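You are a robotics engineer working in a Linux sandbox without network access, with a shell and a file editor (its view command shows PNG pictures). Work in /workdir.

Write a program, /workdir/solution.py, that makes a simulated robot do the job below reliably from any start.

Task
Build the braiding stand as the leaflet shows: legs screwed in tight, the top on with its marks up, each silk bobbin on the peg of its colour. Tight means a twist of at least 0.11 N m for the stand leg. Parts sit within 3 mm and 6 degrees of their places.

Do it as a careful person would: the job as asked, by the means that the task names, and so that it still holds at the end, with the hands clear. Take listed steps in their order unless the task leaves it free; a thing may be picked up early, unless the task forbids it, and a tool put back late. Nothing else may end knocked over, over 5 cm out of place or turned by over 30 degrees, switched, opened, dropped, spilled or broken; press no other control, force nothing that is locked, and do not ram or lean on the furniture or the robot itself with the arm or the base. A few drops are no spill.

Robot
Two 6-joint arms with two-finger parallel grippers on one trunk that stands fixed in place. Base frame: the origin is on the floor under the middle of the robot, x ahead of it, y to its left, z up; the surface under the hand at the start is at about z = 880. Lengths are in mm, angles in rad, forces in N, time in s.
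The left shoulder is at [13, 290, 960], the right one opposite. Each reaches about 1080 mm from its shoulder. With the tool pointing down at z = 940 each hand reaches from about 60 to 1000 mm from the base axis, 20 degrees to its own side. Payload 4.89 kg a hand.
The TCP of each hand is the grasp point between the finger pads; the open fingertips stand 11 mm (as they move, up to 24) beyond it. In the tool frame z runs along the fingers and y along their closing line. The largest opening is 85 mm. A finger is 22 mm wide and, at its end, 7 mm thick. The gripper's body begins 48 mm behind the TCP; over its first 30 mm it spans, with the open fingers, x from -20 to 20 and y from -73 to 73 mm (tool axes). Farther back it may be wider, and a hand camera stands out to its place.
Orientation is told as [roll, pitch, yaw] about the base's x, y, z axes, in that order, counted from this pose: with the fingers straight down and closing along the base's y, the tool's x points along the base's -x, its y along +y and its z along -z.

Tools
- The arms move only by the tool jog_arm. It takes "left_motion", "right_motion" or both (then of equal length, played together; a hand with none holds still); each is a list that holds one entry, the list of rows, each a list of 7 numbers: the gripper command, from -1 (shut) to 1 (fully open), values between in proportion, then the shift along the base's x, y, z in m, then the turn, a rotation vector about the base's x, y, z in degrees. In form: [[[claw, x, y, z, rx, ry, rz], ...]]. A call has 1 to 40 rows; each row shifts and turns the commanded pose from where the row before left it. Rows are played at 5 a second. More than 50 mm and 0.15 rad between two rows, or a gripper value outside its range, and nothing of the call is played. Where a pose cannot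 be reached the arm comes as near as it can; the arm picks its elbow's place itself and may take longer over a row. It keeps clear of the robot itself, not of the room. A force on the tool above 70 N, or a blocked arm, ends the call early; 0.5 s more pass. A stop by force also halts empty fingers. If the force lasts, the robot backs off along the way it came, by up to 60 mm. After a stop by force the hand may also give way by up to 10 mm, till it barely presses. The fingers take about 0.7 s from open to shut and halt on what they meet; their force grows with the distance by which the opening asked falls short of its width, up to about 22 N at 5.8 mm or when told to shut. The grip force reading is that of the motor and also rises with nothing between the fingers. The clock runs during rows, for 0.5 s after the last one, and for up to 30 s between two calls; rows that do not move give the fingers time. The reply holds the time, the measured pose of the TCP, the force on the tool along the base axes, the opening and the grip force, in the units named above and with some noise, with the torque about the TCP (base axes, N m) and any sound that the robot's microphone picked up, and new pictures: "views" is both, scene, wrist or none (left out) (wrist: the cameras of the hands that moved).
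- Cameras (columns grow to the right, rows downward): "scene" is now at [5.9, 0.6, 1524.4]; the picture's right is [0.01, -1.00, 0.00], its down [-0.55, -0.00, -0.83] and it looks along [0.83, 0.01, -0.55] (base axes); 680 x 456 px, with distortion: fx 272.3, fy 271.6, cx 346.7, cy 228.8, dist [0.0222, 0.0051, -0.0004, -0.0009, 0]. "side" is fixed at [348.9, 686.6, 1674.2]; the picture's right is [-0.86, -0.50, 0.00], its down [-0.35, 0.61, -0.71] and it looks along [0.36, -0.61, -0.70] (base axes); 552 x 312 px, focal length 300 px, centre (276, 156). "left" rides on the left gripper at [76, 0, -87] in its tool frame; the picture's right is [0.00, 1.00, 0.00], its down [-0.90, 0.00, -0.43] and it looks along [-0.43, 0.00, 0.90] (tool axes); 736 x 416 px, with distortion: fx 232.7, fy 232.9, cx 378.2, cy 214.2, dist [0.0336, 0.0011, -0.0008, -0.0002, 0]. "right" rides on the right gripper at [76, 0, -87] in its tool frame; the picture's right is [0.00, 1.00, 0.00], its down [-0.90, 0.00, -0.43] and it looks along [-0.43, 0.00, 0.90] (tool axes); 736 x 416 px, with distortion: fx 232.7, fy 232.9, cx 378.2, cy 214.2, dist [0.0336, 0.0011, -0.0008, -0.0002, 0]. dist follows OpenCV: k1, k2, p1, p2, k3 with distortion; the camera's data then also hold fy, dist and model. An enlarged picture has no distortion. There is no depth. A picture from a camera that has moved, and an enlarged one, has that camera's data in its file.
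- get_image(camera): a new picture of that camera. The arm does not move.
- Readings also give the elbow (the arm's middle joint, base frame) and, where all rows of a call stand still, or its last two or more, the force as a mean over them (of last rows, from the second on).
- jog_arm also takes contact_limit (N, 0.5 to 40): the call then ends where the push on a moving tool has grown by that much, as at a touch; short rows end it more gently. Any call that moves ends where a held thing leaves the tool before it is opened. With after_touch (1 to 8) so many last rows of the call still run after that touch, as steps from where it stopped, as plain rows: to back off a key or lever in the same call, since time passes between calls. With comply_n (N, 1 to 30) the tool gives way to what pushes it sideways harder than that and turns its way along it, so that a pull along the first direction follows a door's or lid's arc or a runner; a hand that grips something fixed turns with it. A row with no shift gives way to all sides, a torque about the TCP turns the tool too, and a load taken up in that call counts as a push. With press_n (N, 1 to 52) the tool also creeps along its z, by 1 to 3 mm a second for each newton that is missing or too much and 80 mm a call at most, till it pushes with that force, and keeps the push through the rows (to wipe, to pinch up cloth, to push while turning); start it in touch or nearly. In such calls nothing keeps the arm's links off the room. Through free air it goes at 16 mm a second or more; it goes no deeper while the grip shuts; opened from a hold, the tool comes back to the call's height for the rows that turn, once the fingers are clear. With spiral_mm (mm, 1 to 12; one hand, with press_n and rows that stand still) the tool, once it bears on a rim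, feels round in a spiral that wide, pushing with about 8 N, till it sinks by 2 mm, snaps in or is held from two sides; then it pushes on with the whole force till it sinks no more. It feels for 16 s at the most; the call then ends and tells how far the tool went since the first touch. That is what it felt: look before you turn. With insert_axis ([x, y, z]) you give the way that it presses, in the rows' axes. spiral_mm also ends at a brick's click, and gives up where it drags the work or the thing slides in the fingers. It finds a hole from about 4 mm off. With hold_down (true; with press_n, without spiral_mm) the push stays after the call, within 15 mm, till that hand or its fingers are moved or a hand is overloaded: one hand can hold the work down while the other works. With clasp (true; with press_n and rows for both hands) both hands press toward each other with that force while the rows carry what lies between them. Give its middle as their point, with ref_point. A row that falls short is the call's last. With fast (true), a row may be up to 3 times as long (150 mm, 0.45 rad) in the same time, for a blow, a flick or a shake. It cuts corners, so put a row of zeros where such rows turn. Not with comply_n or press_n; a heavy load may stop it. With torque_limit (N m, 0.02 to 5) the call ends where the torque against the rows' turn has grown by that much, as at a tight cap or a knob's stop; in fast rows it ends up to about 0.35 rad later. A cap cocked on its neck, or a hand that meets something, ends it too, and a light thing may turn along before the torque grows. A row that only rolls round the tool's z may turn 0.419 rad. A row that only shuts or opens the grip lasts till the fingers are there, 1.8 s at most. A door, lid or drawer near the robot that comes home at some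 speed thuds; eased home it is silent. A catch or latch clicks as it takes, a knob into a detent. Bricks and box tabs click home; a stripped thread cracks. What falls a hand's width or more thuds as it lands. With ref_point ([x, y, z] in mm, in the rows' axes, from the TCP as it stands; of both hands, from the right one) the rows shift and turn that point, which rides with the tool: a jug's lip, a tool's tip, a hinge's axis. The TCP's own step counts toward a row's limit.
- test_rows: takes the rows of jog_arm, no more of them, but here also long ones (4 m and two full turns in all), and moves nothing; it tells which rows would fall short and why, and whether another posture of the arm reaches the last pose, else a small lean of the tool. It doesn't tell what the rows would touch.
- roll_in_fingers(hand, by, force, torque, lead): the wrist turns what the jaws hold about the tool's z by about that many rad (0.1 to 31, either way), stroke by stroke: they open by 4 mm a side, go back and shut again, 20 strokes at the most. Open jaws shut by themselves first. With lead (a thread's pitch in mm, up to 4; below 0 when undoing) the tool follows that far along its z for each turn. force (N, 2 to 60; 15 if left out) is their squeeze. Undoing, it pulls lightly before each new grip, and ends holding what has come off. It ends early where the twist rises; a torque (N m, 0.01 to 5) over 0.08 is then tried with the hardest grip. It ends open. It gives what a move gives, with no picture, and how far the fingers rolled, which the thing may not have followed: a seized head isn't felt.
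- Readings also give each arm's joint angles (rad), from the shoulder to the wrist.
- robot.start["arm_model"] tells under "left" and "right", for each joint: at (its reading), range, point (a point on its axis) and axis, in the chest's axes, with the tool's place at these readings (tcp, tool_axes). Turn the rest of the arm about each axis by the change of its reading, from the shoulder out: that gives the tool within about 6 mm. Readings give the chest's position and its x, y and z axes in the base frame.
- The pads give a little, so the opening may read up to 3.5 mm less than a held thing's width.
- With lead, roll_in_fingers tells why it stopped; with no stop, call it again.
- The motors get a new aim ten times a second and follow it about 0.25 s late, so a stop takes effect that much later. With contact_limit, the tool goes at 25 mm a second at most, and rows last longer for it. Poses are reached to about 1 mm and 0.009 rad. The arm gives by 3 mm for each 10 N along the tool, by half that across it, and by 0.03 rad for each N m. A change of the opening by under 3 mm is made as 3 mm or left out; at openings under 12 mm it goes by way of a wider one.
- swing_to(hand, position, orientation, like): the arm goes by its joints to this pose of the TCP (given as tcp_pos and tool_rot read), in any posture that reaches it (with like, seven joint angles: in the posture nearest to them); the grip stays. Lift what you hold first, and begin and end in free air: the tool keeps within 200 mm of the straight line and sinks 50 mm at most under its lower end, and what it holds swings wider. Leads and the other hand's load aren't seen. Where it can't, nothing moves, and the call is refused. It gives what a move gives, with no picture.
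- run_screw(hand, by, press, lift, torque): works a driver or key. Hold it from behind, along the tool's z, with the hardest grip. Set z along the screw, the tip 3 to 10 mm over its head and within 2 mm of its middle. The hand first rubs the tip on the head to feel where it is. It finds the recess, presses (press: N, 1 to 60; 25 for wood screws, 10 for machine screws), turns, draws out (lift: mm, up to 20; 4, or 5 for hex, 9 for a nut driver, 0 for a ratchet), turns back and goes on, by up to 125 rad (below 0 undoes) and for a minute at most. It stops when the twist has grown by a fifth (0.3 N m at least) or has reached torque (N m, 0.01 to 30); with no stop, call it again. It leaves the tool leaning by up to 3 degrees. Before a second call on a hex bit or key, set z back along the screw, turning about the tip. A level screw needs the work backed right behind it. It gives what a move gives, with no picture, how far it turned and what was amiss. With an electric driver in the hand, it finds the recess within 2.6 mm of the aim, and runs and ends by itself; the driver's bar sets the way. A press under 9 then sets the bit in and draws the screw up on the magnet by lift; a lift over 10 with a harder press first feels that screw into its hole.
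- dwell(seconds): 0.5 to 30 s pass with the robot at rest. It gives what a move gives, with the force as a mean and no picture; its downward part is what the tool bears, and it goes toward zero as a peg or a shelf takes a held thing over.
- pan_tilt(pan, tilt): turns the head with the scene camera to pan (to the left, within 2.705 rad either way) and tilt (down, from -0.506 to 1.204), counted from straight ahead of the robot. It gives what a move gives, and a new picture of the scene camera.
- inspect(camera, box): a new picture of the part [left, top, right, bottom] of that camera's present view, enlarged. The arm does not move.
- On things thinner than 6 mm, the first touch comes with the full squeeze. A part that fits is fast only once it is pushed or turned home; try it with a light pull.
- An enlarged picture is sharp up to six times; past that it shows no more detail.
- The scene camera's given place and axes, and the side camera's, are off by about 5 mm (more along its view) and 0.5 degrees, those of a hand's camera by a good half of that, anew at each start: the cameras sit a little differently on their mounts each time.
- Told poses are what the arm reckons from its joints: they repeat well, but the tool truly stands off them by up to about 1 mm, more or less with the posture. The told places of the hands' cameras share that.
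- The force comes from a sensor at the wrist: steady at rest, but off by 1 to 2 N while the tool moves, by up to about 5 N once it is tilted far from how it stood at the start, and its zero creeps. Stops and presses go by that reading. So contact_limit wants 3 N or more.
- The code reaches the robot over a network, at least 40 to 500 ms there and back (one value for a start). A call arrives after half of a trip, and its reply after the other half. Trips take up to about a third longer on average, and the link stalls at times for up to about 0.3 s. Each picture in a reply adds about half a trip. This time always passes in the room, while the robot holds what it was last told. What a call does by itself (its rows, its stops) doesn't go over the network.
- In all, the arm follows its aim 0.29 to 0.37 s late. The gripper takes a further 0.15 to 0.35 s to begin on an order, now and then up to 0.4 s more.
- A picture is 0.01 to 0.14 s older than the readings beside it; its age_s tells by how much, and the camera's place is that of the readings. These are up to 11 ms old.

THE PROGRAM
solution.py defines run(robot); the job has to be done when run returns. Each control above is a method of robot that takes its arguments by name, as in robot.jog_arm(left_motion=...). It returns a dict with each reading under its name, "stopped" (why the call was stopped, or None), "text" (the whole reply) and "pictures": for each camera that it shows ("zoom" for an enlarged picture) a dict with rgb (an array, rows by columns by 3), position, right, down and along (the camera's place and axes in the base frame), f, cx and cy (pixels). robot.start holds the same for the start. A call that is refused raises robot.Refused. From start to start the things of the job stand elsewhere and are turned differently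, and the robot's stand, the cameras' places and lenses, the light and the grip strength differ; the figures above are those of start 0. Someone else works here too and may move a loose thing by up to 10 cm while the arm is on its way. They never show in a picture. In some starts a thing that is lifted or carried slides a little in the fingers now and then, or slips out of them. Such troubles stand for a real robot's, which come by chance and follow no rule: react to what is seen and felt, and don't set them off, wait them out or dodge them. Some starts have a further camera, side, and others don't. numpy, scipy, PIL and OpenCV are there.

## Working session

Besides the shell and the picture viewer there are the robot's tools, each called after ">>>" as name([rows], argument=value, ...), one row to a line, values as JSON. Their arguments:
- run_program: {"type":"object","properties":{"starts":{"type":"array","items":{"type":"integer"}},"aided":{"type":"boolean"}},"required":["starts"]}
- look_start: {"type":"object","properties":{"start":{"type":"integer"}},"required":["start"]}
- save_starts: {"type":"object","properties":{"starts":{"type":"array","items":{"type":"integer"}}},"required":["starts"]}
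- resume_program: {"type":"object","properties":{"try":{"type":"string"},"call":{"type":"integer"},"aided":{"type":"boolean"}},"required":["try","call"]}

Start 0 reads:
clock: 0.0
left_tcp_pos: [455.1, 133.7, 1225.0]
left_tool_rot: [0.002, 0.0, 0.004]
left_force: [0.0, 0.0, 0.0]
left_torque: [0.0, 0.0, 0.0]
left_grip_width: 85.1
left_grip_force: 0.0
left_joint angles: [0.349, -0.033, 0.0, 1.393, 1.36, 1.573, 0.353]
left_elbow: [44.9, 418.0, 1385.0]
right_tcp_pos: [502.4, -248.3, 1182.9]
right_tool_rot: [0.0, 0.0, 0.0]
right_force: [0.0, 0.0, 0.0]
right_torque: [0.0, 0.0, 0.0]
right_grip_width: 85.1
right_grip_force: 0.1
right_joint angles: [0.084, -0.082, 0.0, 1.548, 1.466, 1.571, 0.084]
right_elbow: [24.9, -416.1, 1383.9]
chest position: [-0.0, 0.2, 960.1]
chest axes: [[1.0, 0.0, 0.0], [0.0, 1.0, 0.0], [0.0, 0.0, 1.0]]
head pan, tilt: [0.005, 0.583]
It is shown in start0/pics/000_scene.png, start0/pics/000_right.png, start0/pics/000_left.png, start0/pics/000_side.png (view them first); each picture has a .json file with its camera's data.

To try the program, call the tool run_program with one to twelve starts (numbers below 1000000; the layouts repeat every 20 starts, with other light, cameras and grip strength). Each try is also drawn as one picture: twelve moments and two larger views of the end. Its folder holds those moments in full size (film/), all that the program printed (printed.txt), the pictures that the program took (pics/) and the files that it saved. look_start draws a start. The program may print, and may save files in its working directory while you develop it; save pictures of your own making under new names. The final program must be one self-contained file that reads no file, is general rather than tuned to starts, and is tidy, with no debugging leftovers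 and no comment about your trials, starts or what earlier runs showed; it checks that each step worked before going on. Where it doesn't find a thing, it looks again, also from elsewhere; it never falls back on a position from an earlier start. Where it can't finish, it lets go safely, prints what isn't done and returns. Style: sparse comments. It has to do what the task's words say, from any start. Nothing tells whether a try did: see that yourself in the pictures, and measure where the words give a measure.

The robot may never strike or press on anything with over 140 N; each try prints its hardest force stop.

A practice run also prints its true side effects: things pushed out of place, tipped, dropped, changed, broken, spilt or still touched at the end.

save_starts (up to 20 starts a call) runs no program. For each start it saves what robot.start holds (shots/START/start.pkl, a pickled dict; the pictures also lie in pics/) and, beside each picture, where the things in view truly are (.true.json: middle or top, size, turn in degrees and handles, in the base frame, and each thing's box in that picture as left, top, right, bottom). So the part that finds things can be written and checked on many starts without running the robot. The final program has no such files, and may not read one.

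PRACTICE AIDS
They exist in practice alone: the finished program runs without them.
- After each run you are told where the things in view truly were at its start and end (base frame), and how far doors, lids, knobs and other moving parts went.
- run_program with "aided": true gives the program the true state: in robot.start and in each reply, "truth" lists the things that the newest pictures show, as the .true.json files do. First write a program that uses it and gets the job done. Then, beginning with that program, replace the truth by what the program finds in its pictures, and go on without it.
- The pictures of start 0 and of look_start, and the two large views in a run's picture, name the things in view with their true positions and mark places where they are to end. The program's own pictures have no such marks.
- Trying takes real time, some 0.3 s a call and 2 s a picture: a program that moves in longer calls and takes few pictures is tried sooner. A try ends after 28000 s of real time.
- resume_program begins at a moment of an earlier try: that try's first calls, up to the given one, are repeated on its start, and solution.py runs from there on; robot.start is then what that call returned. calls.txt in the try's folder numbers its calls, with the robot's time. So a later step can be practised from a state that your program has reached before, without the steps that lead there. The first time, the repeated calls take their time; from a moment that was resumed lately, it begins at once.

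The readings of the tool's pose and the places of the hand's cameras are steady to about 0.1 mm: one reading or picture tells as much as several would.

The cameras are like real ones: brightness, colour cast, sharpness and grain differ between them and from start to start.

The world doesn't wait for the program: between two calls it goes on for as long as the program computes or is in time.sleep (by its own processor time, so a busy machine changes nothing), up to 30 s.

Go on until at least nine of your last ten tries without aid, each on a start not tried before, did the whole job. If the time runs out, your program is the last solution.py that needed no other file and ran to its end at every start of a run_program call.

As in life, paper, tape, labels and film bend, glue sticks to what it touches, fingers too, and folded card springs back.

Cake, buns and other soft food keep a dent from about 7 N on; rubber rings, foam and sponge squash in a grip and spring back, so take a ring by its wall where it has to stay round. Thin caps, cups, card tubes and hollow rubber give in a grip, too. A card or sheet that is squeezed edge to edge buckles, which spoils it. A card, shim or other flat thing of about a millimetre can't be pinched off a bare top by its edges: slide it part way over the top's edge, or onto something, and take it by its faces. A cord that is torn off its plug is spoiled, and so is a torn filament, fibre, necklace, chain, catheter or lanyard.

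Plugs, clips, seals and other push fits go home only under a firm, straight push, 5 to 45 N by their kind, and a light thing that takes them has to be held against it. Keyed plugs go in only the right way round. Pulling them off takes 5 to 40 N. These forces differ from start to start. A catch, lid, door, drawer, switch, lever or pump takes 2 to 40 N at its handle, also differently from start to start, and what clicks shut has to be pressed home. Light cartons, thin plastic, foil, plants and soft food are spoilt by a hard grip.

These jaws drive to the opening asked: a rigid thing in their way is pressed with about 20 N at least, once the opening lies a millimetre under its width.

```bash
cd /workdir; ls -laR . | head -50; cat start0/pics/*.json; nproc; free -g
```

```text
.:
total 16
drwxr-xr-x  4 agent agent 4096 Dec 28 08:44 .
drwxr-xr-x 22 root  root  4096 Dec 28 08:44 ..
drwxr-xr-x  2 agent agent 4096 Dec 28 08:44 pics
drwxr-xr-x  3 agent agent 4096 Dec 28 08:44 start0

./pics:
total 8
drwxr-xr-x 2 agent agent 4096 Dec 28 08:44 .
drwxr-xr-x 4 agent agent 4096 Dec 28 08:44 ..

./start0:
total 12
drwxr-xr-x 3 agent agent 4096 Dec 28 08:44 .
drwxr-xr-x 4 agent agent 4096 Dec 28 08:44 ..
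drwxr-xr-x 2 agent agent 4096 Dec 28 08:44 pics

./start0/pics:
total 1512
drwxr-xr-x 2 agent agent   4096 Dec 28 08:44 .
drwxr-xr-x 3 agent agent   4096 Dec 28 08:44 ..
-rw-r--r-- 1 agent agent    271 Jan  1  1970 000_left.json
-rw-r--r-- 1 agent agent 411648 Jan  1  1970 000_left.png
-rw-r--r-- 1 agent agent    272 Jan  1  1970 000_right.json
-rw-r--r-- 1 agent agent 354234 Jan  1  1970 000_right.png
-rw-r--r-- 1 agent agent    266 Jan  1  1970 000_scene.json
-rw-r--r-- 1 agent agent 435502 Jan  1  1970 000_scene.png
-rw-r--r-- 1 agent agent    196 Jan  1  1970 000_side.json
-rw-r--r-- 1 agent agent 313650 Jan  1  1970 000_side.png
{"position": [378.6, 133.9, 1311.3], "right": [-0.0037, 1.0, 0.0014], "down": [0.9027, 0.0026, 0.4301], "along": [0.4301, 0.0029, -0.9027], "f": 232.7, "cx": 378.2, "cy": 214.2, "fy": 232.9, "dist": [0.0336, 0.0011, -0.0008, -0.0002, 0], "model": "radial", "age_s": 0.14}{"position": [425.8, -248.5, 1269.3], "right": [-0.0013, 1.0, 0.0003], "down": [0.9025, 0.001, 0.4306], "along": [0.4306, 0.0009, -0.9025], "f": 232.7, "cx": 378.2, "cy": 214.2, "fy": 232.9, "dist": [0.0336, 0.0011, -0.0008, -0.0002, 0], "model": "radial", "age_s": 0.138}{"position": [5.9, 0.6, 1524.4], "right": [0.006, -1.0, 0.0], "down": [-0.5504, -0.0033, -0.8349], "along": [0.8349, 0.005, -0.5504], "f": 272.3, "cx": 346.7, "cy": 228.8, "fy": 271.6, "dist": [0.0222, 0.0051, -0.0004, -0.0009, 0], "model": "radial", "age_s": 0.131}{"position": [348.9, 686.6, 1674.2], "right": [-0.8633, -0.5047, 0.0], "down": [-0.3545, 0.6064, -0.7118], "along": [0.3593, -0.6145, -0.7024], "f": 300.5, "cx": 276.0, "cy": 156.0, "age_s": 0.11}2
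               total        used        free      shared  buff/cache   available
Mem:               3           0           3           0           0           3
Swap:              0           0           0
```

View /workdir/start0/pics/000_scene.png

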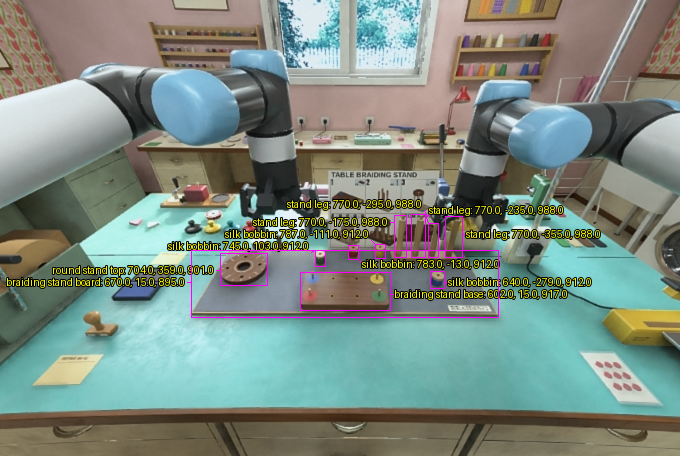

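View /workdir/start0/pics/000_right.png

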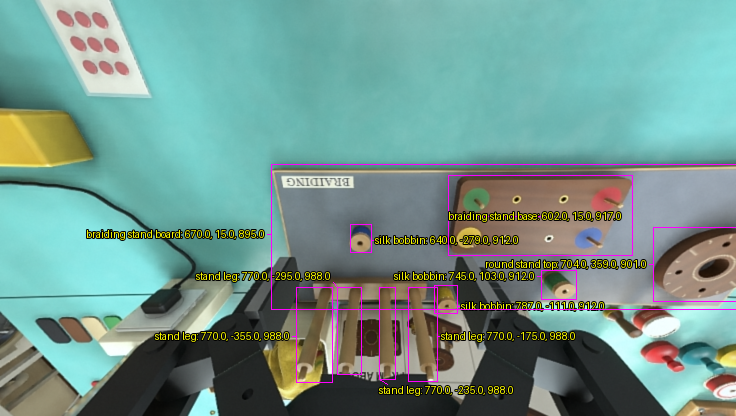

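View /workdir/start0/pics/000_left.png

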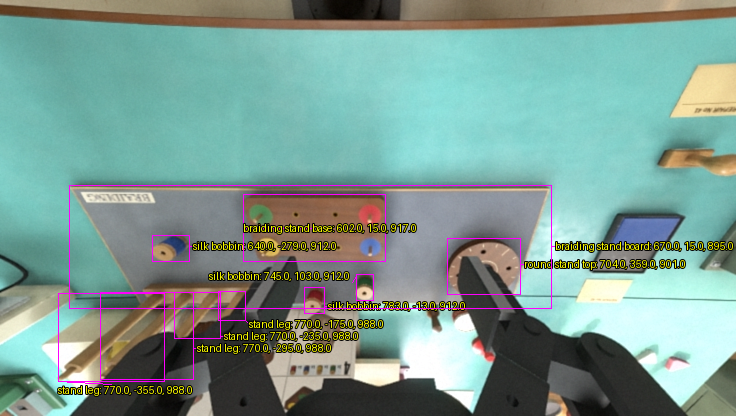

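View /workdir/start0/pics/000_side.png

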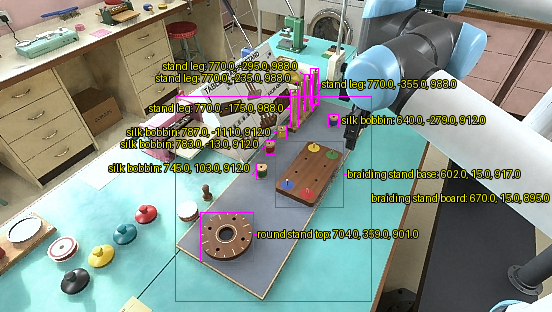

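>>> save_starts(starts=[0,1,2,3,4,5,6,7,8,9,10,11,12,13,14,15,16,17,18,19])

```text
shots/0: start.pkl, pics/000_scene.true.json, pics/000_right.true.json, pics/000_left.true.json, pics/000_side.true.json
shots/1: start.pkl, pics/000_scene.true.json, pics/000_right.true.json, pics/000_left.true.json, pics/000_side.true.json
shots/2: start.pkl, pics/000_scene.true.json, pics/000_right.true.json, pics/000_left.true.json, pics/000_side.true.json
shots/3: start.pkl, pics/000_scene.true.json, pics/000_right.true.json, pics/000_left.true.json, pics/000_side.true.json
shots/4: start.pkl, pics/000_scene.true.json, pics/000_right.true.json, pics/000_left.true.json, pics/000_side.true.json
shots/5: start.pkl, pics/000_scene.true.json, pics/000_right.true.json, pics/000_left.true.json, pics/000_side.true.json
shots/6: start.pkl, pics/000_scene.true.json, pics/000_right.true.json, pics/000_left.true.json, pics/000_side.true.json
shots/7: start.pkl, pics/000_scene.true.json, pics/000_right.true.json, pics/000_left.true.json, pics/000_side.true.json
shots/8: start.pkl, pics/000_scene.true.json, pics/000_right.true.json, pics/000_left.true.json, pics/000_side.true.json
shots/9: start.pkl, pics/000_scene.true.json, pics/000_right.true.json, pics/000_left.true.json, pics/000_side.true.json
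shots/10: start.pkl, pics/000_scene.true.json, pics/000_right.true.json, pics/000_left.true.json, pics/000_side.true.json
shots/11: start.pkl, pics/000_scene.true.json, pics/000_right.true.json, pics/000_left.true.json, pics/000_side.true.json
shots/12: start.pkl, pics/000_scene.true.json, pics/000_right.true.json, pics/000_left.true.json, pics/000_side.true.json
shots/13: start.pkl, pics/000_scene.true.json, pics/000_right.true.json, pics/000_left.true.json, pics/000_side.true.json
shots/14: start.pkl, pics/000_scene.true.json, pics/000_right.true.json, pics/000_left.true.json, pics/000_side.true.json
shots/15: start.pkl, pics/000_scene.true.json, pics/000_right.true.json, pics/000_left.true.json, pics/000_side.true.json
shots/16: start.pkl, pics/000_scene.true.json, pics/000_right.true.json, pics/000_left.true.json, pics/000_side.true.json
shots/17: start.pkl, pics/000_scene.true.json, pics/000_right.true.json, pics/000_left.true.json, pics/000_side.true.json
shots/18: start.pkl, pics/000_scene.true.json, pics/000_right.true.json, pics/000_left.true.json, pics/000_side.true.json
shots/19: start.pkl, pics/000_scene.true.json, pics/000_right.true.json, pics/000_left.true.json, pics/000_side.true.json
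```

```bash
cd /workdir; ls -R shots/0; cat shots/0/pics/000_scene.true.json; echo; python3 -c "
import pickle
d=pickle.load(open('shots/0/start.pkl','rb'))
for k,v in d.items():
    if k=='pictures':
        for c,p in v.items(): print(c,{a:(b if a!='rgb' else b.shape) for a,b in p.items()})
    else: print(k,repr(v))
"; python3 --version; pip list 2>/dev/null
```

```text
shots/0:
pics
start.pkl

shots/0/pics:
000_left.json
000_left.png
000_left.true.json
000_right.json
000_right.png
000_right.true.json
000_scene.json
000_scene.png
000_scene.true.json
000_side.json
000_side.png
000_side.true.json
{"time_s": 0.0, "things": [{"name": "round stand top", "centre": [704.0, 359.0, 901.0], "size": [148.0, 148.0, 18.0], "yaw": -34.0, "tilt": 0, "foot_top_z": [892.0, 910.0], "box": [220, 253, 267, 285]}, {"name": "silk bobbin", "centre": [783.0, -13.0, 912.0], "size": [36.0, 34.0, 40.0], "yaw": -179.0, "tilt": 0, "foot_top_z": [892.0, 932.0], "box": [348, 245, 358, 259]}, {"name": "silk bobbin", "centre": [640.0, -279.0, 912.0], "size": [36.0, 34.0, 40.0], "yaw": -85.0, "tilt": 0, "foot_top_z": [892.0, 932.0], "box": [430, 271, 444, 288]}, {"name": "silk bobbin", "centre": [787.0, -111.0, 912.0], "size": [36.0, 34.0, 40.0], "yaw": -89.0, "tilt": 0, "foot_top_z": [892.0, 932.0], "box": [375, 244, 385, 258]}, {"name": "silk bobbin", "centre": [745.0, 103.0, 912.0], "size": [36.0, 34.0, 40.0], "yaw": -61.0, "tilt": 0, "foot_top_z": [892.0, 932.0], "box": [315, 250, 325, 266]}, {"name": "stand leg", "centre": [770.0, -175.0, 988.0], "size": [24.0, 24.0, 176.0], "yaw": -90.0, "tilt": 0, "foot_top_z": [900.0, 1076.0], "box": [394, 215, 406, 257]}, {"name": "stand leg", "centre": [770.0, -235.0, 988.0], "size": [24.0, 24.0, 176.0], "yaw": -90.0, "tilt": 0, "foot_top_z": [900.0, 1076.0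], "box": [411, 214, 425, 257]}, {"name": "stand leg", "centre": [770.0, -295.0, 988.0], "size": [24.0, 24.0, 176.0], "yaw": -90.0, "tilt": 0, "foot_top_z": [900.0, 1076.0], "box": [428, 223, 438, 257]}, {"name": "stand leg", "centre": [770.0, -355.0, 988.0], "size": [24.0, 24.0, 176.0], "yaw": -90.0, "tilt": 0, "foot_top_z": [900.0, 1076.0], "box": [445, 216, 462, 257]}, {"name": "braiding stand base", "centre": [602.0, 15.0, 917.0], "size": [260.0, 140.0, 50.0], "yaw": -90.0, "tilt": 0, "foot_top_z": [892.0, 942.0], "box": [300, 272, 390, 310]}, {"name": "braiding stand board", "centre": [670.0, 15.0, 895.0], "size": [880.0, 296.0, 30.0], "yaw": -90.0, "tilt": 0, "foot_top_z": [880.0, 910.0], "box": [191, 250, 498, 317]}]}
stopped None
text 'clock: 0.0\nleft_tcp_pos: [455.1, 133.7, 1225.0]\nleft_tool_rot: [0.002, 0.0, 0.004]\nleft_force: [0.0, 0.0, 0.0]\nleft_torque: [0.0, 0.0, 0.0]\nleft_grip_width: 85.1\nleft_grip_force: 0.0\nleft_joint angles: [0.349, -0.033, 0.0, 1.393, 1.36, 1.573, 0.353]\nleft_elbow: [44.9, 418.0, 1385.0]\nright_tcp_pos: [502.4, -248.3, 1182.9]\nright_tool_rot: [0.0, 0.0, 0.0]\nright_force: [0.0, 0.0, 0.0]\nright_torque: [0.0, 0.0, 0.0]\nright_grip_width: 85.1\nright_grip_force: 0.1\nright_joint angles: [0.084, -0.082, 0.0, 1.548, 1.466, 1.571, 0.084]\nright_elbow: [24.9, -416.1, 1383.9]\nchest position: [-0.0, 0.2, 960.1]\nchest axes: [[1.0, 0.0, 0.0], [0.0, 1.0, 0.0], [0.0, 0.0, 1.0]]\nhead pan, tilt: [0.005, 0.583]'
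clock 0.0
left_tcp_pos [455.1, 133.7, 1225.0]
left_tool_rot [0.002, 0.0, 0.004]
left_force [0.0, 0.0, 0.0]
left_torque [0.0, 0.0, 0.0]
left_grip_width 85.1
left_grip_force 0.0
left_joint angles [0.349, -0.033, 0.0, 1.393, 1.36, 1.573, 0.353]
left_elbow [44.9, 418.0, 1385.0]
right_tcp_pos [502.4, -248.3, 1182.9]
right_tool_rot [0.0, 0.0, 0.0]
right_force [0.0, 0.0, 0.0]
right_torque [0.0, 0.0, 0.0]
right_grip_width 85.1
right_grip_force 0.1
right_joint angles [0.084, -0.082, 0.0, 1.548, 1.466, 1.571, 0.084]
right_elbow [24.9, -416.1, 1383.9]
chest position [-0.0, 0.2, 960.1]
chest axes [[1.0, 0.0, 0.0], [0.0, 1.0, 0.0], [0.0, 0.0, 1.0]]
head pan, tilt [0.005, 0.583]
scene {'position': array([5.9000e+00, 6.0000e-01, 1.5244e+03]), 'right': array([ 0.006, -1.   ,  0.   ]), 'down': array([-0.5504, -0.0033, -0.8349]), 'along': array([ 0.8349,  0.005 , -0.5504]), 'f': 272.3, 'cx': 346.7, 'cy': 228.8, 'fy': 271.6, 'dist': array([ 0.0222,  0.0051, -0.0004, -0.0009,  0.    ]), 'model': 'radial', 'age_s': 0.131, 'rgb': (456, 680, 3)}
right {'position': array([ 425.8, -248.5, 1269.3]), 'right': array([-1.3e-03,  1.0e+00,  3.0e-04]), 'down': array([0.9025, 0.001 , 0.4306]), 'along': array([ 4.306e-01,  9.000e-04, -9.025e-01]), 'f': 232.7, 'cx': 378.2, 'cy': 214.2, 'fy': 232.9, 'dist': array([ 0.0336,  0.0011, -0.0008, -0.0002,  0.    ]), 'model': 'radial', 'age_s': 0.138, 'rgb': (416, 736, 3)}
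left {'position': array([ 378.6,  133.9, 1311.3]), 'right': array([-0.0037,  1.    ,  0.0014]), 'down': array([0.9027, 0.0026, 0.4301]), 'along': array([ 0.4301,  0.0029, -0.9027]), 'f': 232.7, 'cx': 378.2, 'cy': 214.2, 'fy': 232.9, 'dist': array([ 0.0336,  0.0011, -0.0008, -0.0002,  0.    ]), 'model': 'radial', 'age_s': 0.14, 'rgb': (416, 736, 3)}
side {'position': array([ 348.9,  686.6, 1674.2]), 'right': array([-0.8633, -0.5047,  0.    ]), 'down': array([-0.3545,  0.6064, -0.7118]), 'along': array([ 0.3593, -0.6145, -0.7024]), 'f': 300.5, 'cx': 276.0, 'cy': 156.0, 'age_s': 0.11, 'rgb': (312, 552, 3)}
arm_model {'left': {'at': [0.34941, -0.03264, 0.0, 1.39207, 1.35926, 1.57219, 0.35238], 'range': [[-2.96706, 2.96706], [-1.65806, 1.95477], [0.0, 0.0], [0.03491, 2.86234], [-1.15192, 4.76475], [-2.96706, 2.96706], [-3.05433, 3.05433]], 'point': [[60.0, 420.0, 0.0], [12.8, 290.3, 0.0], [12.8, 290.3, 0.0], [44.6, 418.2, 424.8], [404.7, 286.9, 507.0], [361.2, 167.6, 507.0], [455.2, 133.5, 407.0]], 'axis': [[0.0, 0.0, -1.0], [0.3424, 0.9396, 0.0], [0.0, 0.0, 0.0], [0.3424, 0.9396, 0.0], [-0.3424, -0.9396, 0.0], [0.9396, -0.3424, -0.0001], [-0.0003, -0.0013, 1.0]], 'slides': [False, False, False, False, False, False, False], 'tcp': [455.2, 133.7, 264.9], 'tool_axes': [[-1.0, -0.0029, -0.0003], [-0.0029, 1.0, 0.0013], [0.0003, 0.0013, -1.0]]}, 'right': {'at': [0.0836, -0.08186, 0.0, 1.54723, 1.46625, 1.5708, 0.08308], 'range': [[-2.96706, 2.96706], [-1.65806, 1.95477], [0.0, 0.0], [0.03491, 2.86234], [-1.15192, 4.76475], [-2.96706, 2.96706], [-3.05433, 3.05433]], 'point': [[60.0, -420.0, 0.0], [48.5, -282.5, 0.0], [48.5, -282.5, 0.0], [24.8, -415.9, 423.6], [413.3, -383.4, 464.8], [402.7, -256.8, 464.8], [502.4, -248.4, 364.9]], 'axis': [[0.0, 0.0, 1.0], [-0.0835, 0.9965, 0.0],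 [0.0, 0.0, 0.0], [-0.0835, 0.9965, 0.0], [0.0835, -0.9965, 0.0], [-0.9965, -0.0835, -0.0008], [0.0008, 0.0001, -1.0]], 'slides': [False, False, False, False, False, False, False], 'tcp': [502.5, -248.4, 222.8], 'tool_axes': [[-1.0, -0.0006, -0.0008], [-0.0006, 1.0, 0.0001], [0.0008, 0.0001, -1.0]]}}
Python 3.13.15
```

```bash
cd /workdir; python3 -c "
import json,glob,pickle
for s in range(20):
    d=pickle.load(open(f'shots/{s}/start.pkl','rb'))
    print('---',s,d['left_tcp_pos'],d['right_tcp_pos'],d['head pan, tilt'],d['chest position'],list(d['pictures']))
    seen={}
    for f in glob.glob(f'shots/{s}/pics/*.true.json'):
        for t in json.load(open(f))['things']:
            seen[(t['name'],tuple(t['centre']))]=t
    for k in sorted(seen):
        t=seen[k]; print('  ',t['name'],t['centre'],t['size'],t['yaw'],t['tilt'],t['foot_top_z'], {a:b for a,b in t.items() if a not in ('name','centre','size','yaw','tilt','foot_top_z','box')} or '')
"; python3 -c "
import numpy,scipy,cv2,PIL;print(numpy.__version__,scipy.__version__,cv2.__version__,PIL.__version__)
import matplotlib"
```

```text
--- 0 [455.1, 133.7, 1225.0] [502.4, -248.3, 1182.9] [0.005, 0.583] [-0.0, 0.2, 960.1] ['scene', 'right', 'left', 'side']
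   braiding stand base [602.0, 15.0, 917.0] [260.0, 140.0, 50.0] -90.0 0 [892.0, 942.0] 
   braiding stand board [670.0, 15.0, 895.0] [880.0, 296.0, 30.0] -90.0 0 [880.0, 910.0] 
   round stand top [704.0, 359.0, 901.0] [148.0, 148.0, 18.0] -34.0 0 [892.0, 910.0] 
   silk bobbin [640.0, -279.0, 912.0] [36.0, 34.0, 40.0] -85.0 0 [892.0, 932.0] 
   silk bobbin [745.0, 103.0, 912.0] [36.0, 34.0, 40.0] -61.0 0 [892.0, 932.0] 
   silk bobbin [783.0, -13.0, 912.0] [36.0, 34.0, 40.0] -179.0 0 [892.0, 932.0] 
   silk bobbin [787.0, -111.0, 912.0] [36.0, 34.0, 40.0] -89.0 0 [892.0, 932.0] 
   stand leg [770.0, -355.0, 988.0] [24.0, 24.0, 176.0] -90.0 0 [900.0, 1076.0] 
   stand leg [770.0, -295.0, 988.0] [24.0, 24.0, 176.0] -90.0 0 [900.0, 1076.0] 
   stand leg [770.0, -235.0, 988.0] [24.0, 24.0, 176.0] -90.0 0 [900.0, 1076.0] 
   stand leg [770.0, -175.0, 988.0] [24.0, 24.0, 176.0] -90.0 0 [900.0, 1076.0] 
--- 1 [434.7, 190.5, 1250.4] [378.5, -624.9, 1153.5] [0.07, 0.719] [-0.0, 0.1, 960.0] ['scene', 'right', 'left', 'side']
   bag sealer [372.0, -810.0, 927.0] [320.0, 175.0, 95.0] -90.0 0 [880.0, 975.0] 
2.3.5 1.16.1 4.12.0 12.3.0Traceback (most recent call last):
  File "<string>", line 11, in <module>
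    t=seen[k]; print('  ',t['name'],t['centre'],t['size'],t['yaw'],t['tilt'],t['foot_top_z'], {a:b for a,b in t.items() if a not in ('name','centre','size','yaw','tilt','foot_top_z','box')} or '')
                                                ~^^^^^^^^
KeyError: 'size'
Traceback (most recent call last):
  File "<string>", line 3, in <module>
    import matplotlib
ModuleNotFoundError: No module named 'matplotlib'
```

```bash
cd /workdir; mkdir -p v; python3 -c "
from PIL import Image
for g in range(2):
    W=Image.new('RGB',(4*480,3*330))
    for i in range(10):
        s=g*10+i
        im=Image.open(f'shots/{s}/pics/000_scene.png').crop((140,130,560,400)).resize((480,309),Image.LANCZOS)
        W.paste(im,((i%4)*480,(i//4)*330))
    W.save(f'v/m{g}.png')
"
```

```text
(no output)
```

```bash
cd /workdir; python3 -c "
import json,glob,pickle
for s in range(20):
    d=pickle.load(open(f'shots/{s}/start.pkl','rb'))
    print('---',s,d['left_tcp_pos'],d['right_tcp_pos'],d['head pan, tilt'],d['chest position'],len(list(d['pictures'])))
    seen={}
    for f in glob.glob(f'shots/{s}/pics/*.true.json'):
        for t in json.load(open(f))['things']:
            seen[(t['name'],tuple(t.get('centre',t.get('top',[]))))]=t
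    print('  bob',[[int(x) for x in k[1][:2]] for k in sorted(seen) if k[0]=='silk bobbin'], {(tuple(seen[k]['size']),seen[k]['tilt']) for k in seen if k[0]=='silk bobbin'})
    print('  leg',[[int(x) for x in k[1]] for k in sorted(seen) if k[0]=='stand leg'], {(tuple(seen[k]['size']),seen[k]['tilt']) for k in seen if k[0]=='stand leg'})
    oth=[]
    for k in sorted(seen):
        t=seen[k]
        if k[0] in('silk bobbin','stand leg'): continue
        if 'stand' in k[0]: print('  ',t['name'],t['centre'],t['size'],t['yaw'],t['tilt'],t['foot_top_z'])
        else: oth.append((k[0],[int(x) for x in k[1]]))
    print('   ',oth)
"
```

```text
--- 0 [455.1, 133.7, 1225.0] [502.4, -248.3, 1182.9] [0.005, 0.583] [-0.0, 0.2, 960.1] 4
  bob [[640, -279], [745, 103], [783, -13], [787, -111]] {((36.0, 34.0, 40.0), 0)}
  leg [[770, -355, 988], [770, -295, 988], [770, -235, 988], [770, -175, 988]] {((24.0, 24.0, 176.0), 0)}
   braiding stand base [602.0, 15.0, 917.0] [260.0, 140.0, 50.0] -90.0 0 [892.0, 942.0]
   braiding stand board [670.0, 15.0, 895.0] [880.0, 296.0, 30.0] -90.0 0 [880.0, 910.0]
   round stand top [704.0, 359.0, 901.0] [148.0, 148.0, 18.0] -34.0 0 [892.0, 910.0]
    []
--- 1 [434.7, 190.5, 1250.4] [378.5, -624.9, 1153.5] [0.07, 0.719] [-0.0, 0.1, 960.0] 4
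  bob [[565, -138], [661, 116], [737, -5], [738, 125]] {((36.0, 34.0, 40.0), 0)}
  leg [[720, -305, 988], [720, -245, 988], [720, -185, 988], [720, -125, 988]] {((24.0, 24.0, 176.0), 0)}
   braiding stand base [552.0, 65.0, 917.0] [260.0, 140.0, 50.0] -90.0 0 [892.0, 942.0]
   round stand top [671.0, 342.0, 901.0] [148.0, 148.0, 18.0] 89.0 0 [892.0, 910.0]
    [('bag sealer', [372, -810, 927]), ('bag sealer arm', [410, -784, 1020]), ('bag sealer cord', [556, -704, 887]), ('bag sealer plug', [693, -570, 965]), ('bag sealer timer dial', [380, -930, 912]), ('button packet', [310, -570, 883])]
--- 2 [549.4, 289.3, 1146.4] [447.4, -156.6, 1208.4] [0.192, 0.698] [0.0, 0.1, 960.1] 4
  bob [[573, -43], [699, -81], [724, 92], [849, 267]] {((36.0, 34.0, 40.0), 90), ((36.0, 34.0, 40.0), 0)}
  leg [[770, -205, 988], [770, -145, 988], [770, -85, 988], [770, -25, 988]] {((24.0, 24.0, 176.0), 0)}
   braiding stand base [602.0, 165.0, 917.0] [260.0, 140.0, 50.0] -90.0 0 [892.0, 942.0]
   braiding stand board [670.0, 165.0, 895.0] [880.0, 296.0, 30.0] -90.0 0 [880.0, 910.0]
   round stand top [701.0, 486.0, 901.0] [148.0, 148.0, 18.0] 127.0 0 [892.0, 910.0]
    [('paste dauber', [850, 420, 909])]
--- 3 [576.2, 236.7, 1162.5] [434.8, -189.4, 1239.4] [-0.016, 0.695] [0.1, 0.1, 960.0] 4
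  bob [[663, 88], [667, -120], [671, 159], [757, 197]] {((36.0, 34.0, 40.0), 0)}
  leg [[720, -305, 988], [720, -245, 988], [720, -185, 988], [720, -125, 988]] {((24.0, 24.0, 176.0), 0)}
   braiding stand base [552.0, 65.0, 917.0] [260.0, 140.0, 50.0] -90.0 0 [892.0, 942.0]
   braiding stand board [620.0, 65.0, 895.0] [880.0, 296.0, 30.0] -90.0 0 [880.0, 910.0]
   round stand top [620.0, 326.0, 901.0] [148.0, 148.0, 18.0] -14.0 0 [892.0, 910.0]
    [('paste dauber', [800, 320, 909]), ('paste pot', [810, 400, 894])]
--- 4 [534.4, 169.7, 1158.4] [475.4, -296.8, 1209.4] [0.059, 0.684] [-0.0, 0.1, 960.1] 4
  bob [[693, -222], [753, -23], [762, 84], [766, -122]] {((36.0, 34.0, 40.0), 0)}
  leg [[770, -355, 988], [770, -295, 988], [770, -235, 988], [770, -175, 988]] {((24.0, 24.0, 176.0), 0)}
   braiding stand base [602.0, 15.0, 917.0] [260.0, 140.0, 50.0] -90.0 0 [892.0, 942.0]
   braiding stand board [670.0, 15.0, 895.0] [880.0, 296.0, 30.0] -90.0 0 [880.0, 910.0]
   round stand top [663.0, 331.0, 901.0] [148.0, 148.0, 18.0] -158.0 0 [892.0, 910.0]
    [('paste dauber', [850, 270, 909])]
--- 5 [378.7, 83.9, 1240.2] [608.8, -330.9, 1158.7] [0.026, 0.682] [-0.1, 0.0, 960.1] 4
  bob [[641, -283], [716, -62], [725, 169], [786, -24]] {((36.0, 34.0, 40.0), 0)}
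  leg [[770, -355, 988], [770, -295, 988], [770, -235, 988], [770, -175, 988]] {((24.0, 24.0, 176.0), 0)}
   braiding stand base [602.0, 15.0, 917.0] [260.0, 140.0, 50.0] -90.0 0 [892.0, 942.0]
   braiding stand board [670.0, 15.0, 895.0] [880.0, 296.0, 30.0] -90.0 0 [880.0, 910.0]
   round stand top [649.0, 317.0, 901.0] [148.0, 148.0, 18.0] 139.0 0 [892.0, 910.0]
    [('bag sealer plug', [743, -620, 965]), ('leaflet', [930, -128, 1013]), ('sewing basket', [930, -452, 925]), ('yellow t-shirt', [939, -437, 918])]
--- 6 [432.8, 194.8, 1245.3] [455.9, -130.6, 1193.1] [0.201, 0.665] [-0.1, 0.1, 960.0] 4
  bob [[676, -93], [735, 124], [736, 297], [803, 33]] {((36.0, 34.0, 40.0), 0)}
  leg [[770, -205, 988], [770, -145, 988], [770, -85, 988], [770, -25, 988]] {((24.0, 24.0, 176.0), 0)}
   braiding stand base [602.0, 165.0, 917.0] [260.0, 140.0, 50.0] -90.0 0 [892.0, 942.0]
   braiding stand board [670.0, 165.0, 895.0] [880.0, 296.0, 30.0] -90.0 0 [880.0, 910.0]
   round stand top [689.0, 471.0, 901.0] [148.0, 148.0, 18.0] -92.0 0 [892.0, 910.0]
    []
--- 7 [516.3, 219.5, 1219.4] [438.0, -181.5, 1242.8] [-0.051, 0.644] [0.2, 0.0, 959.9] 4
  bob [[704, -147], [708, 63], [773, 174], [778, 29]] {((36.0, 34.0, 40.0), 0)}
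  leg [[770, -255, 988], [770, -195, 988], [770, -135, 988], [770, -75, 988]] {((24.0, 24.0, 176.0), 0)}
   braiding stand base [602.0, 115.0, 917.0] [260.0, 140.0, 50.0] -90.0 0 [892.0, 942.0]
   braiding stand board [670.0, 115.0, 895.0] [880.0, 296.0, 30.0] -90.0 0 [880.0, 910.0]
   round stand top [671.0, 354.0, 901.0] [148.0, 148.0, 18.0] 3.0 0 [892.0, 910.0]
    []
--- 8 [499.4, 254.2, 1188.4] [387.1, -615.0, 1189.5] [0.009, 0.693] [0.1, -0.0, 959.9] 4
  bob [[626, -123], [749, -111], [844, 117], [847, 211]] {((36.0, 34.0, 40.0), 0)}
  leg [[820, -305, 988], [820, -245, 988], [820, -185, 988], [820, -125, 988]] {((24.0, 24.0, 176.0), 0)}
   braiding stand base [652.0, 65.0, 917.0] [260.0, 140.0, 50.0] -90.0 0 [892.0, 942.0]
   braiding stand board [720.0, 65.0, 895.0] [880.0, 296.0, 30.0] -90.0 0 [880.0, 910.0]
   round stand top [704.0, 332.0, 901.0] [148.0, 148.0, 18.0] 74.0 0 [892.0, 910.0]
    [('bag sealer', [472, -810, 927]), ('bag sealer arm', [510, -784, 1020]), ('bag sealer cord', [656, -704, 887]), ('bag sealer timer dial', [480, -930, 912]), ('button packet', [410, -570, 883])]
--- 9 [447.7, 156.1, 1234.0] [524.5, -198.4, 1193.6] [0.054, 0.721] [-0.1, -0.1, 959.8] 4
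  bob [[650, -231], [659, 91], [665, -78], [718, 218]] {((36.0, 34.0, 40.0), 0)}
  leg [[720, -305, 988], [720, -245, 988], [720, -185, 988], [720, -125, 988]] {((24.0, 24.0, 176.0), 0)}
   braiding stand base [552.0, 65.0, 917.0] [260.0, 140.0, 50.0] -90.0 0 [892.0, 942.0]
   braiding stand board [620.0, 65.0, 895.0] [880.0, 296.0, 30.0] -90.0 0 [880.0, 910.0]
   round stand top [580.0, 348.0, 901.0] [148.0, 148.0, 18.0] 121.0 0 [892.0, 910.0]
    [('leaflet', [880, -78, 1013])]
--- 10 [435.1, 189.0, 1234.4] [508.0, -236.6, 1225.1] [0.031, 0.675] [0.1, -0.0, 960.0] 4
  bob [[594, -126], [664, -208], [740, 184], [796, 80]] {((36.0, 34.0, 40.0), 0)}
  leg [[770, -305, 988], [770, -245, 988], [770, -185, 988], [770, -125, 988]] {((24.0, 24.0, 176.0), 0)}
   braiding stand base [602.0, 65.0, 917.0] [260.0, 140.0, 50.0] -90.0 0 [892.0, 942.0]
   braiding stand board [670.0, 65.0, 895.0] [880.0, 296.0, 30.0] -90.0 0 [880.0, 910.0]
   round stand top [742.0, 402.0, 901.0] [148.0, 148.0, 18.0] -90.0 0 [892.0, 910.0]
    []
--- 11 [529.4, 184.1, 1181.6] [521.2, -206.1, 1200.0] [0.059, 0.7] [0.1, 0.0, 960.0] 4
  bob [[584, -128], [617, -214], [678, 80], [738, -39]] {((36.0, 34.0, 40.0), 0)}
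  leg [[720, -305, 988], [720, -245, 988], [720, -185, 988], [720, -125, 988]] {((24.0, 24.0, 176.0), 0)}
   braiding stand base [552.0, 65.0, 917.0] [260.0, 140.0, 50.0] -90.0 0 [892.0, 942.0]
   braiding stand board [620.0, 65.0, 895.0] [880.0, 296.0, 30.0] -90.0 0 [880.0, 910.0]
   round stand top [629.0, 338.0, 901.0] [148.0, 148.0, 18.0] -162.0 0 [892.0, 910.0]
    [('leaflet', [880, -78, 1013]), ('paste dauber', [800, 320, 909])]
--- 12 [456.6, 126.8, 1225.9] [476.7, -294.5, 1169.8] [0.065, 0.724] [-0.1, -0.1, 959.9] 4
  bob [[578, -260], [582, -173], [726, -11], [729, -118]] {((36.0, 34.0, 40.0), 0)}
  leg [[720, -355, 988], [720, -295, 988], [720, -235, 988], [720, -175, 988]] {((24.0, 24.0, 176.0), 0)}
   braiding stand base [552.0, 15.0, 917.0] [260.0, 140.0, 50.0] -90.0 0 [892.0, 942.0]
   braiding stand board [620.0, 15.0, 895.0] [880.0, 296.0, 30.0] -90.0 0 [880.0, 910.0]
   round stand top [614.0, 338.0, 901.0] [148.0, 148.0, 18.0] -63.0 0 [892.0, 910.0]
    [('bag sealer plug', [693, -620, 965])]
--- 13 [517.3, 216.5, 1178.9] [521.6, -205.4, 1188.0] [0.07, 0.703] [-0.0, 0.0, 960.1] 4
  bob [[598, -234], [615, -103], [681, 148], [739, 2]] {((36.0, 34.0, 40.0), 0)}
  leg [[720, -305, 988], [720, -245, 988], [720, -185, 988], [720, -125, 988]] {((24.0, 24.0, 176.0), 0)}
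   braiding stand base [552.0, 65.0, 917.0] [260.0, 140.0, 50.0] -90.0 0 [892.0, 942.0]
   braiding stand board [620.0, 65.0, 895.0] [880.0, 296.0, 30.0] -90.0 0 [880.0, 910.0]
   round stand top [636.0, 328.0, 901.0] [148.0, 148.0, 18.0] -175.0 0 [892.0, 910.0]
    [('leaflet', [880, -78, 1013]), ('paste dauber', [800, 320, 909]), ('paste pot', [810, 400, 894])]
--- 14 [437.0, 181.9, 1253.6] [503.5, -245.7, 1231.5] [0.072, 0.705] [-0.0, -0.1, 960.0] 4
  bob [[662, -128], [698, 64], [720, 175], [746, -7]] {((36.0, 34.0, 40.0), 0)}
  leg [[720, -305, 988], [720, -245, 988], [720, -185, 988], [720, -125, 988]] {((24.0, 24.0, 176.0), 0)}
   braiding stand base [552.0, 65.0, 917.0] [260.0, 140.0, 50.0] -90.0 0 [892.0, 942.0]
   braiding stand board [620.0, 65.0, 895.0] [880.0, 296.0, 30.0] -90.0 0 [880.0, 910.0]
   round stand top [580.0, 303.0, 901.0] [148.0, 148.0, 18.0] -165.0 0 [892.0, 910.0]
    []
--- 15 [443.6, 167.0, 1225.7] [599.6, -299.6, 1149.3] [0.134, 0.695] [-0.0, -0.0, 960.0] 4
  bob [[643, -256], [661, -96], [681, 109], [721, -46]] {((36.0, 34.0, 40.0), 0)}
  leg [[720, -355, 988], [720, -295, 988], [720, -235, 988], [720, -175, 988]] {((24.0, 24.0, 176.0), 0)}
   braiding stand base [552.0, 15.0, 917.0] [260.0, 140.0, 50.0] -90.0 0 [892.0, 942.0]
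   braiding stand board [620.0, 15.0, 895.0] [880.0, 296.0, 30.0] -90.0 0 [880.0, 910.0]
   round stand top [607.0, 336.0, 901.0] [148.0, 148.0, 18.0] 121.0 0 [892.0, 910.0]
    [('bag sealer plug', [693, -620, 965]), ('leaflet', [880, -128, 1013]), ('sewing basket', [880, -452, 925]), ('yellow t-shirt', [889, -437, 918])]
--- 16 [498.9, 255.8, 1164.7] [513.5, -225.0, 1169.5] [0.136, 0.703] [0.0, 0.1, 960.1] 4
  bob [[612, -123], [667, -210], [794, 77], [849, 167]] {((36.0, 34.0, 40.0), 90), ((36.0, 34.0, 40.0), 0)}
  leg [[770, -305, 988], [770, -245, 988], [770, -185, 988], [770, -125, 988]] {((24.0, 24.0, 176.0), 0)}
   braiding stand base [602.0, 65.0, 917.0] [260.0, 140.0, 50.0] -90.0 0 [892.0, 942.0]
   braiding stand board [670.0, 65.0, 895.0] [880.0, 296.0, 30.0] -90.0 0 [880.0, 910.0]
   round stand top [708.0, 396.0, 901.0] [148.0, 148.0, 18.0] -111.0 0 [892.0, 910.0]
    [('paste dauber', [850, 320, 909])]
--- 17 [492.9, 266.6, 1173.7] [438.7, -177.3, 1224.5] [0.237, 0.707] [0.1, -0.0, 959.8] 4
  bob [[661, 30], [663, -42], [691, 125], [757, 330]] {((36.0, 34.0, 40.0), 0)}
  leg [[720, -205, 988], [720, -145, 988], [720, -85, 988], [720, -25, 988]] {((24.0, 24.0, 176.0), 0)}
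   braiding stand base [552.0, 165.0, 917.0] [260.0, 140.0, 50.0] -90.0 0 [892.0, 942.0]
   braiding stand board [620.0, 165.0, 895.0] [880.0, 296.0, 30.0] -90.0 0 [880.0, 910.0]
   round stand top [639.0, 496.0, 901.0] [148.0, 148.0, 18.0] -69.0 0 [892.0, 910.0]
    [('paste dauber', [800, 420, 909])]
--- 18 [464.8, 96.7, 1176.1] [461.2, -317.4, 1218.8] [-0.042, 0.581] [0.1, -0.1, 959.8] 4
  bob [[713, 35], [717, -259], [739, -102], [793, -5]] {((36.0, 34.0, 40.0), 0)}
  leg [[770, -355, 988], [770, -295, 988], [770, -235, 988], [770, -175, 988]] {((24.0, 24.0, 176.0), 0)}
   braiding stand base [602.0, 15.0, 917.0] [260.0, 140.0, 50.0] -90.0 0 [892.0, 942.0]
   braiding stand board [670.0, 15.0, 895.0] [880.0, 296.0, 30.0] -90.0 0 [880.0, 910.0]
   round stand top [726.0, 353.0, 901.0] [148.0, 148.0, 18.0] 166.0 0 [892.0, 910.0]
    []
--- 19 [461.4, 108.9, 1169.0] [489.6, -272.7, 1242.7] [-0.021, 0.579] [-0.1, -0.1, 959.9] 4
  bob [[617, -168], [663, 190], [679, -280], [858, 143]] {((36.0, 34.0, 40.0), 90), ((36.0, 34.0, 40.0), 0)}
  leg [[770, -355, 988], [770, -295, 988], [770, -235, 988], [770, -175, 988]] {((24.0, 24.0, 176.0), 0)}
   braiding stand base [602.0, 15.0, 917.0] [260.0, 140.0, 50.0] -90.0 0 [892.0, 942.0]
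   braiding stand board [670.0, 15.0, 895.0] [880.0, 296.0, 30.0] -90.0 0 [880.0, 910.0]
   round stand top [699.0, 353.0, 901.0] [148.0, 148.0, 18.0] -156.0 0 [892.0, 910.0]
    []
```

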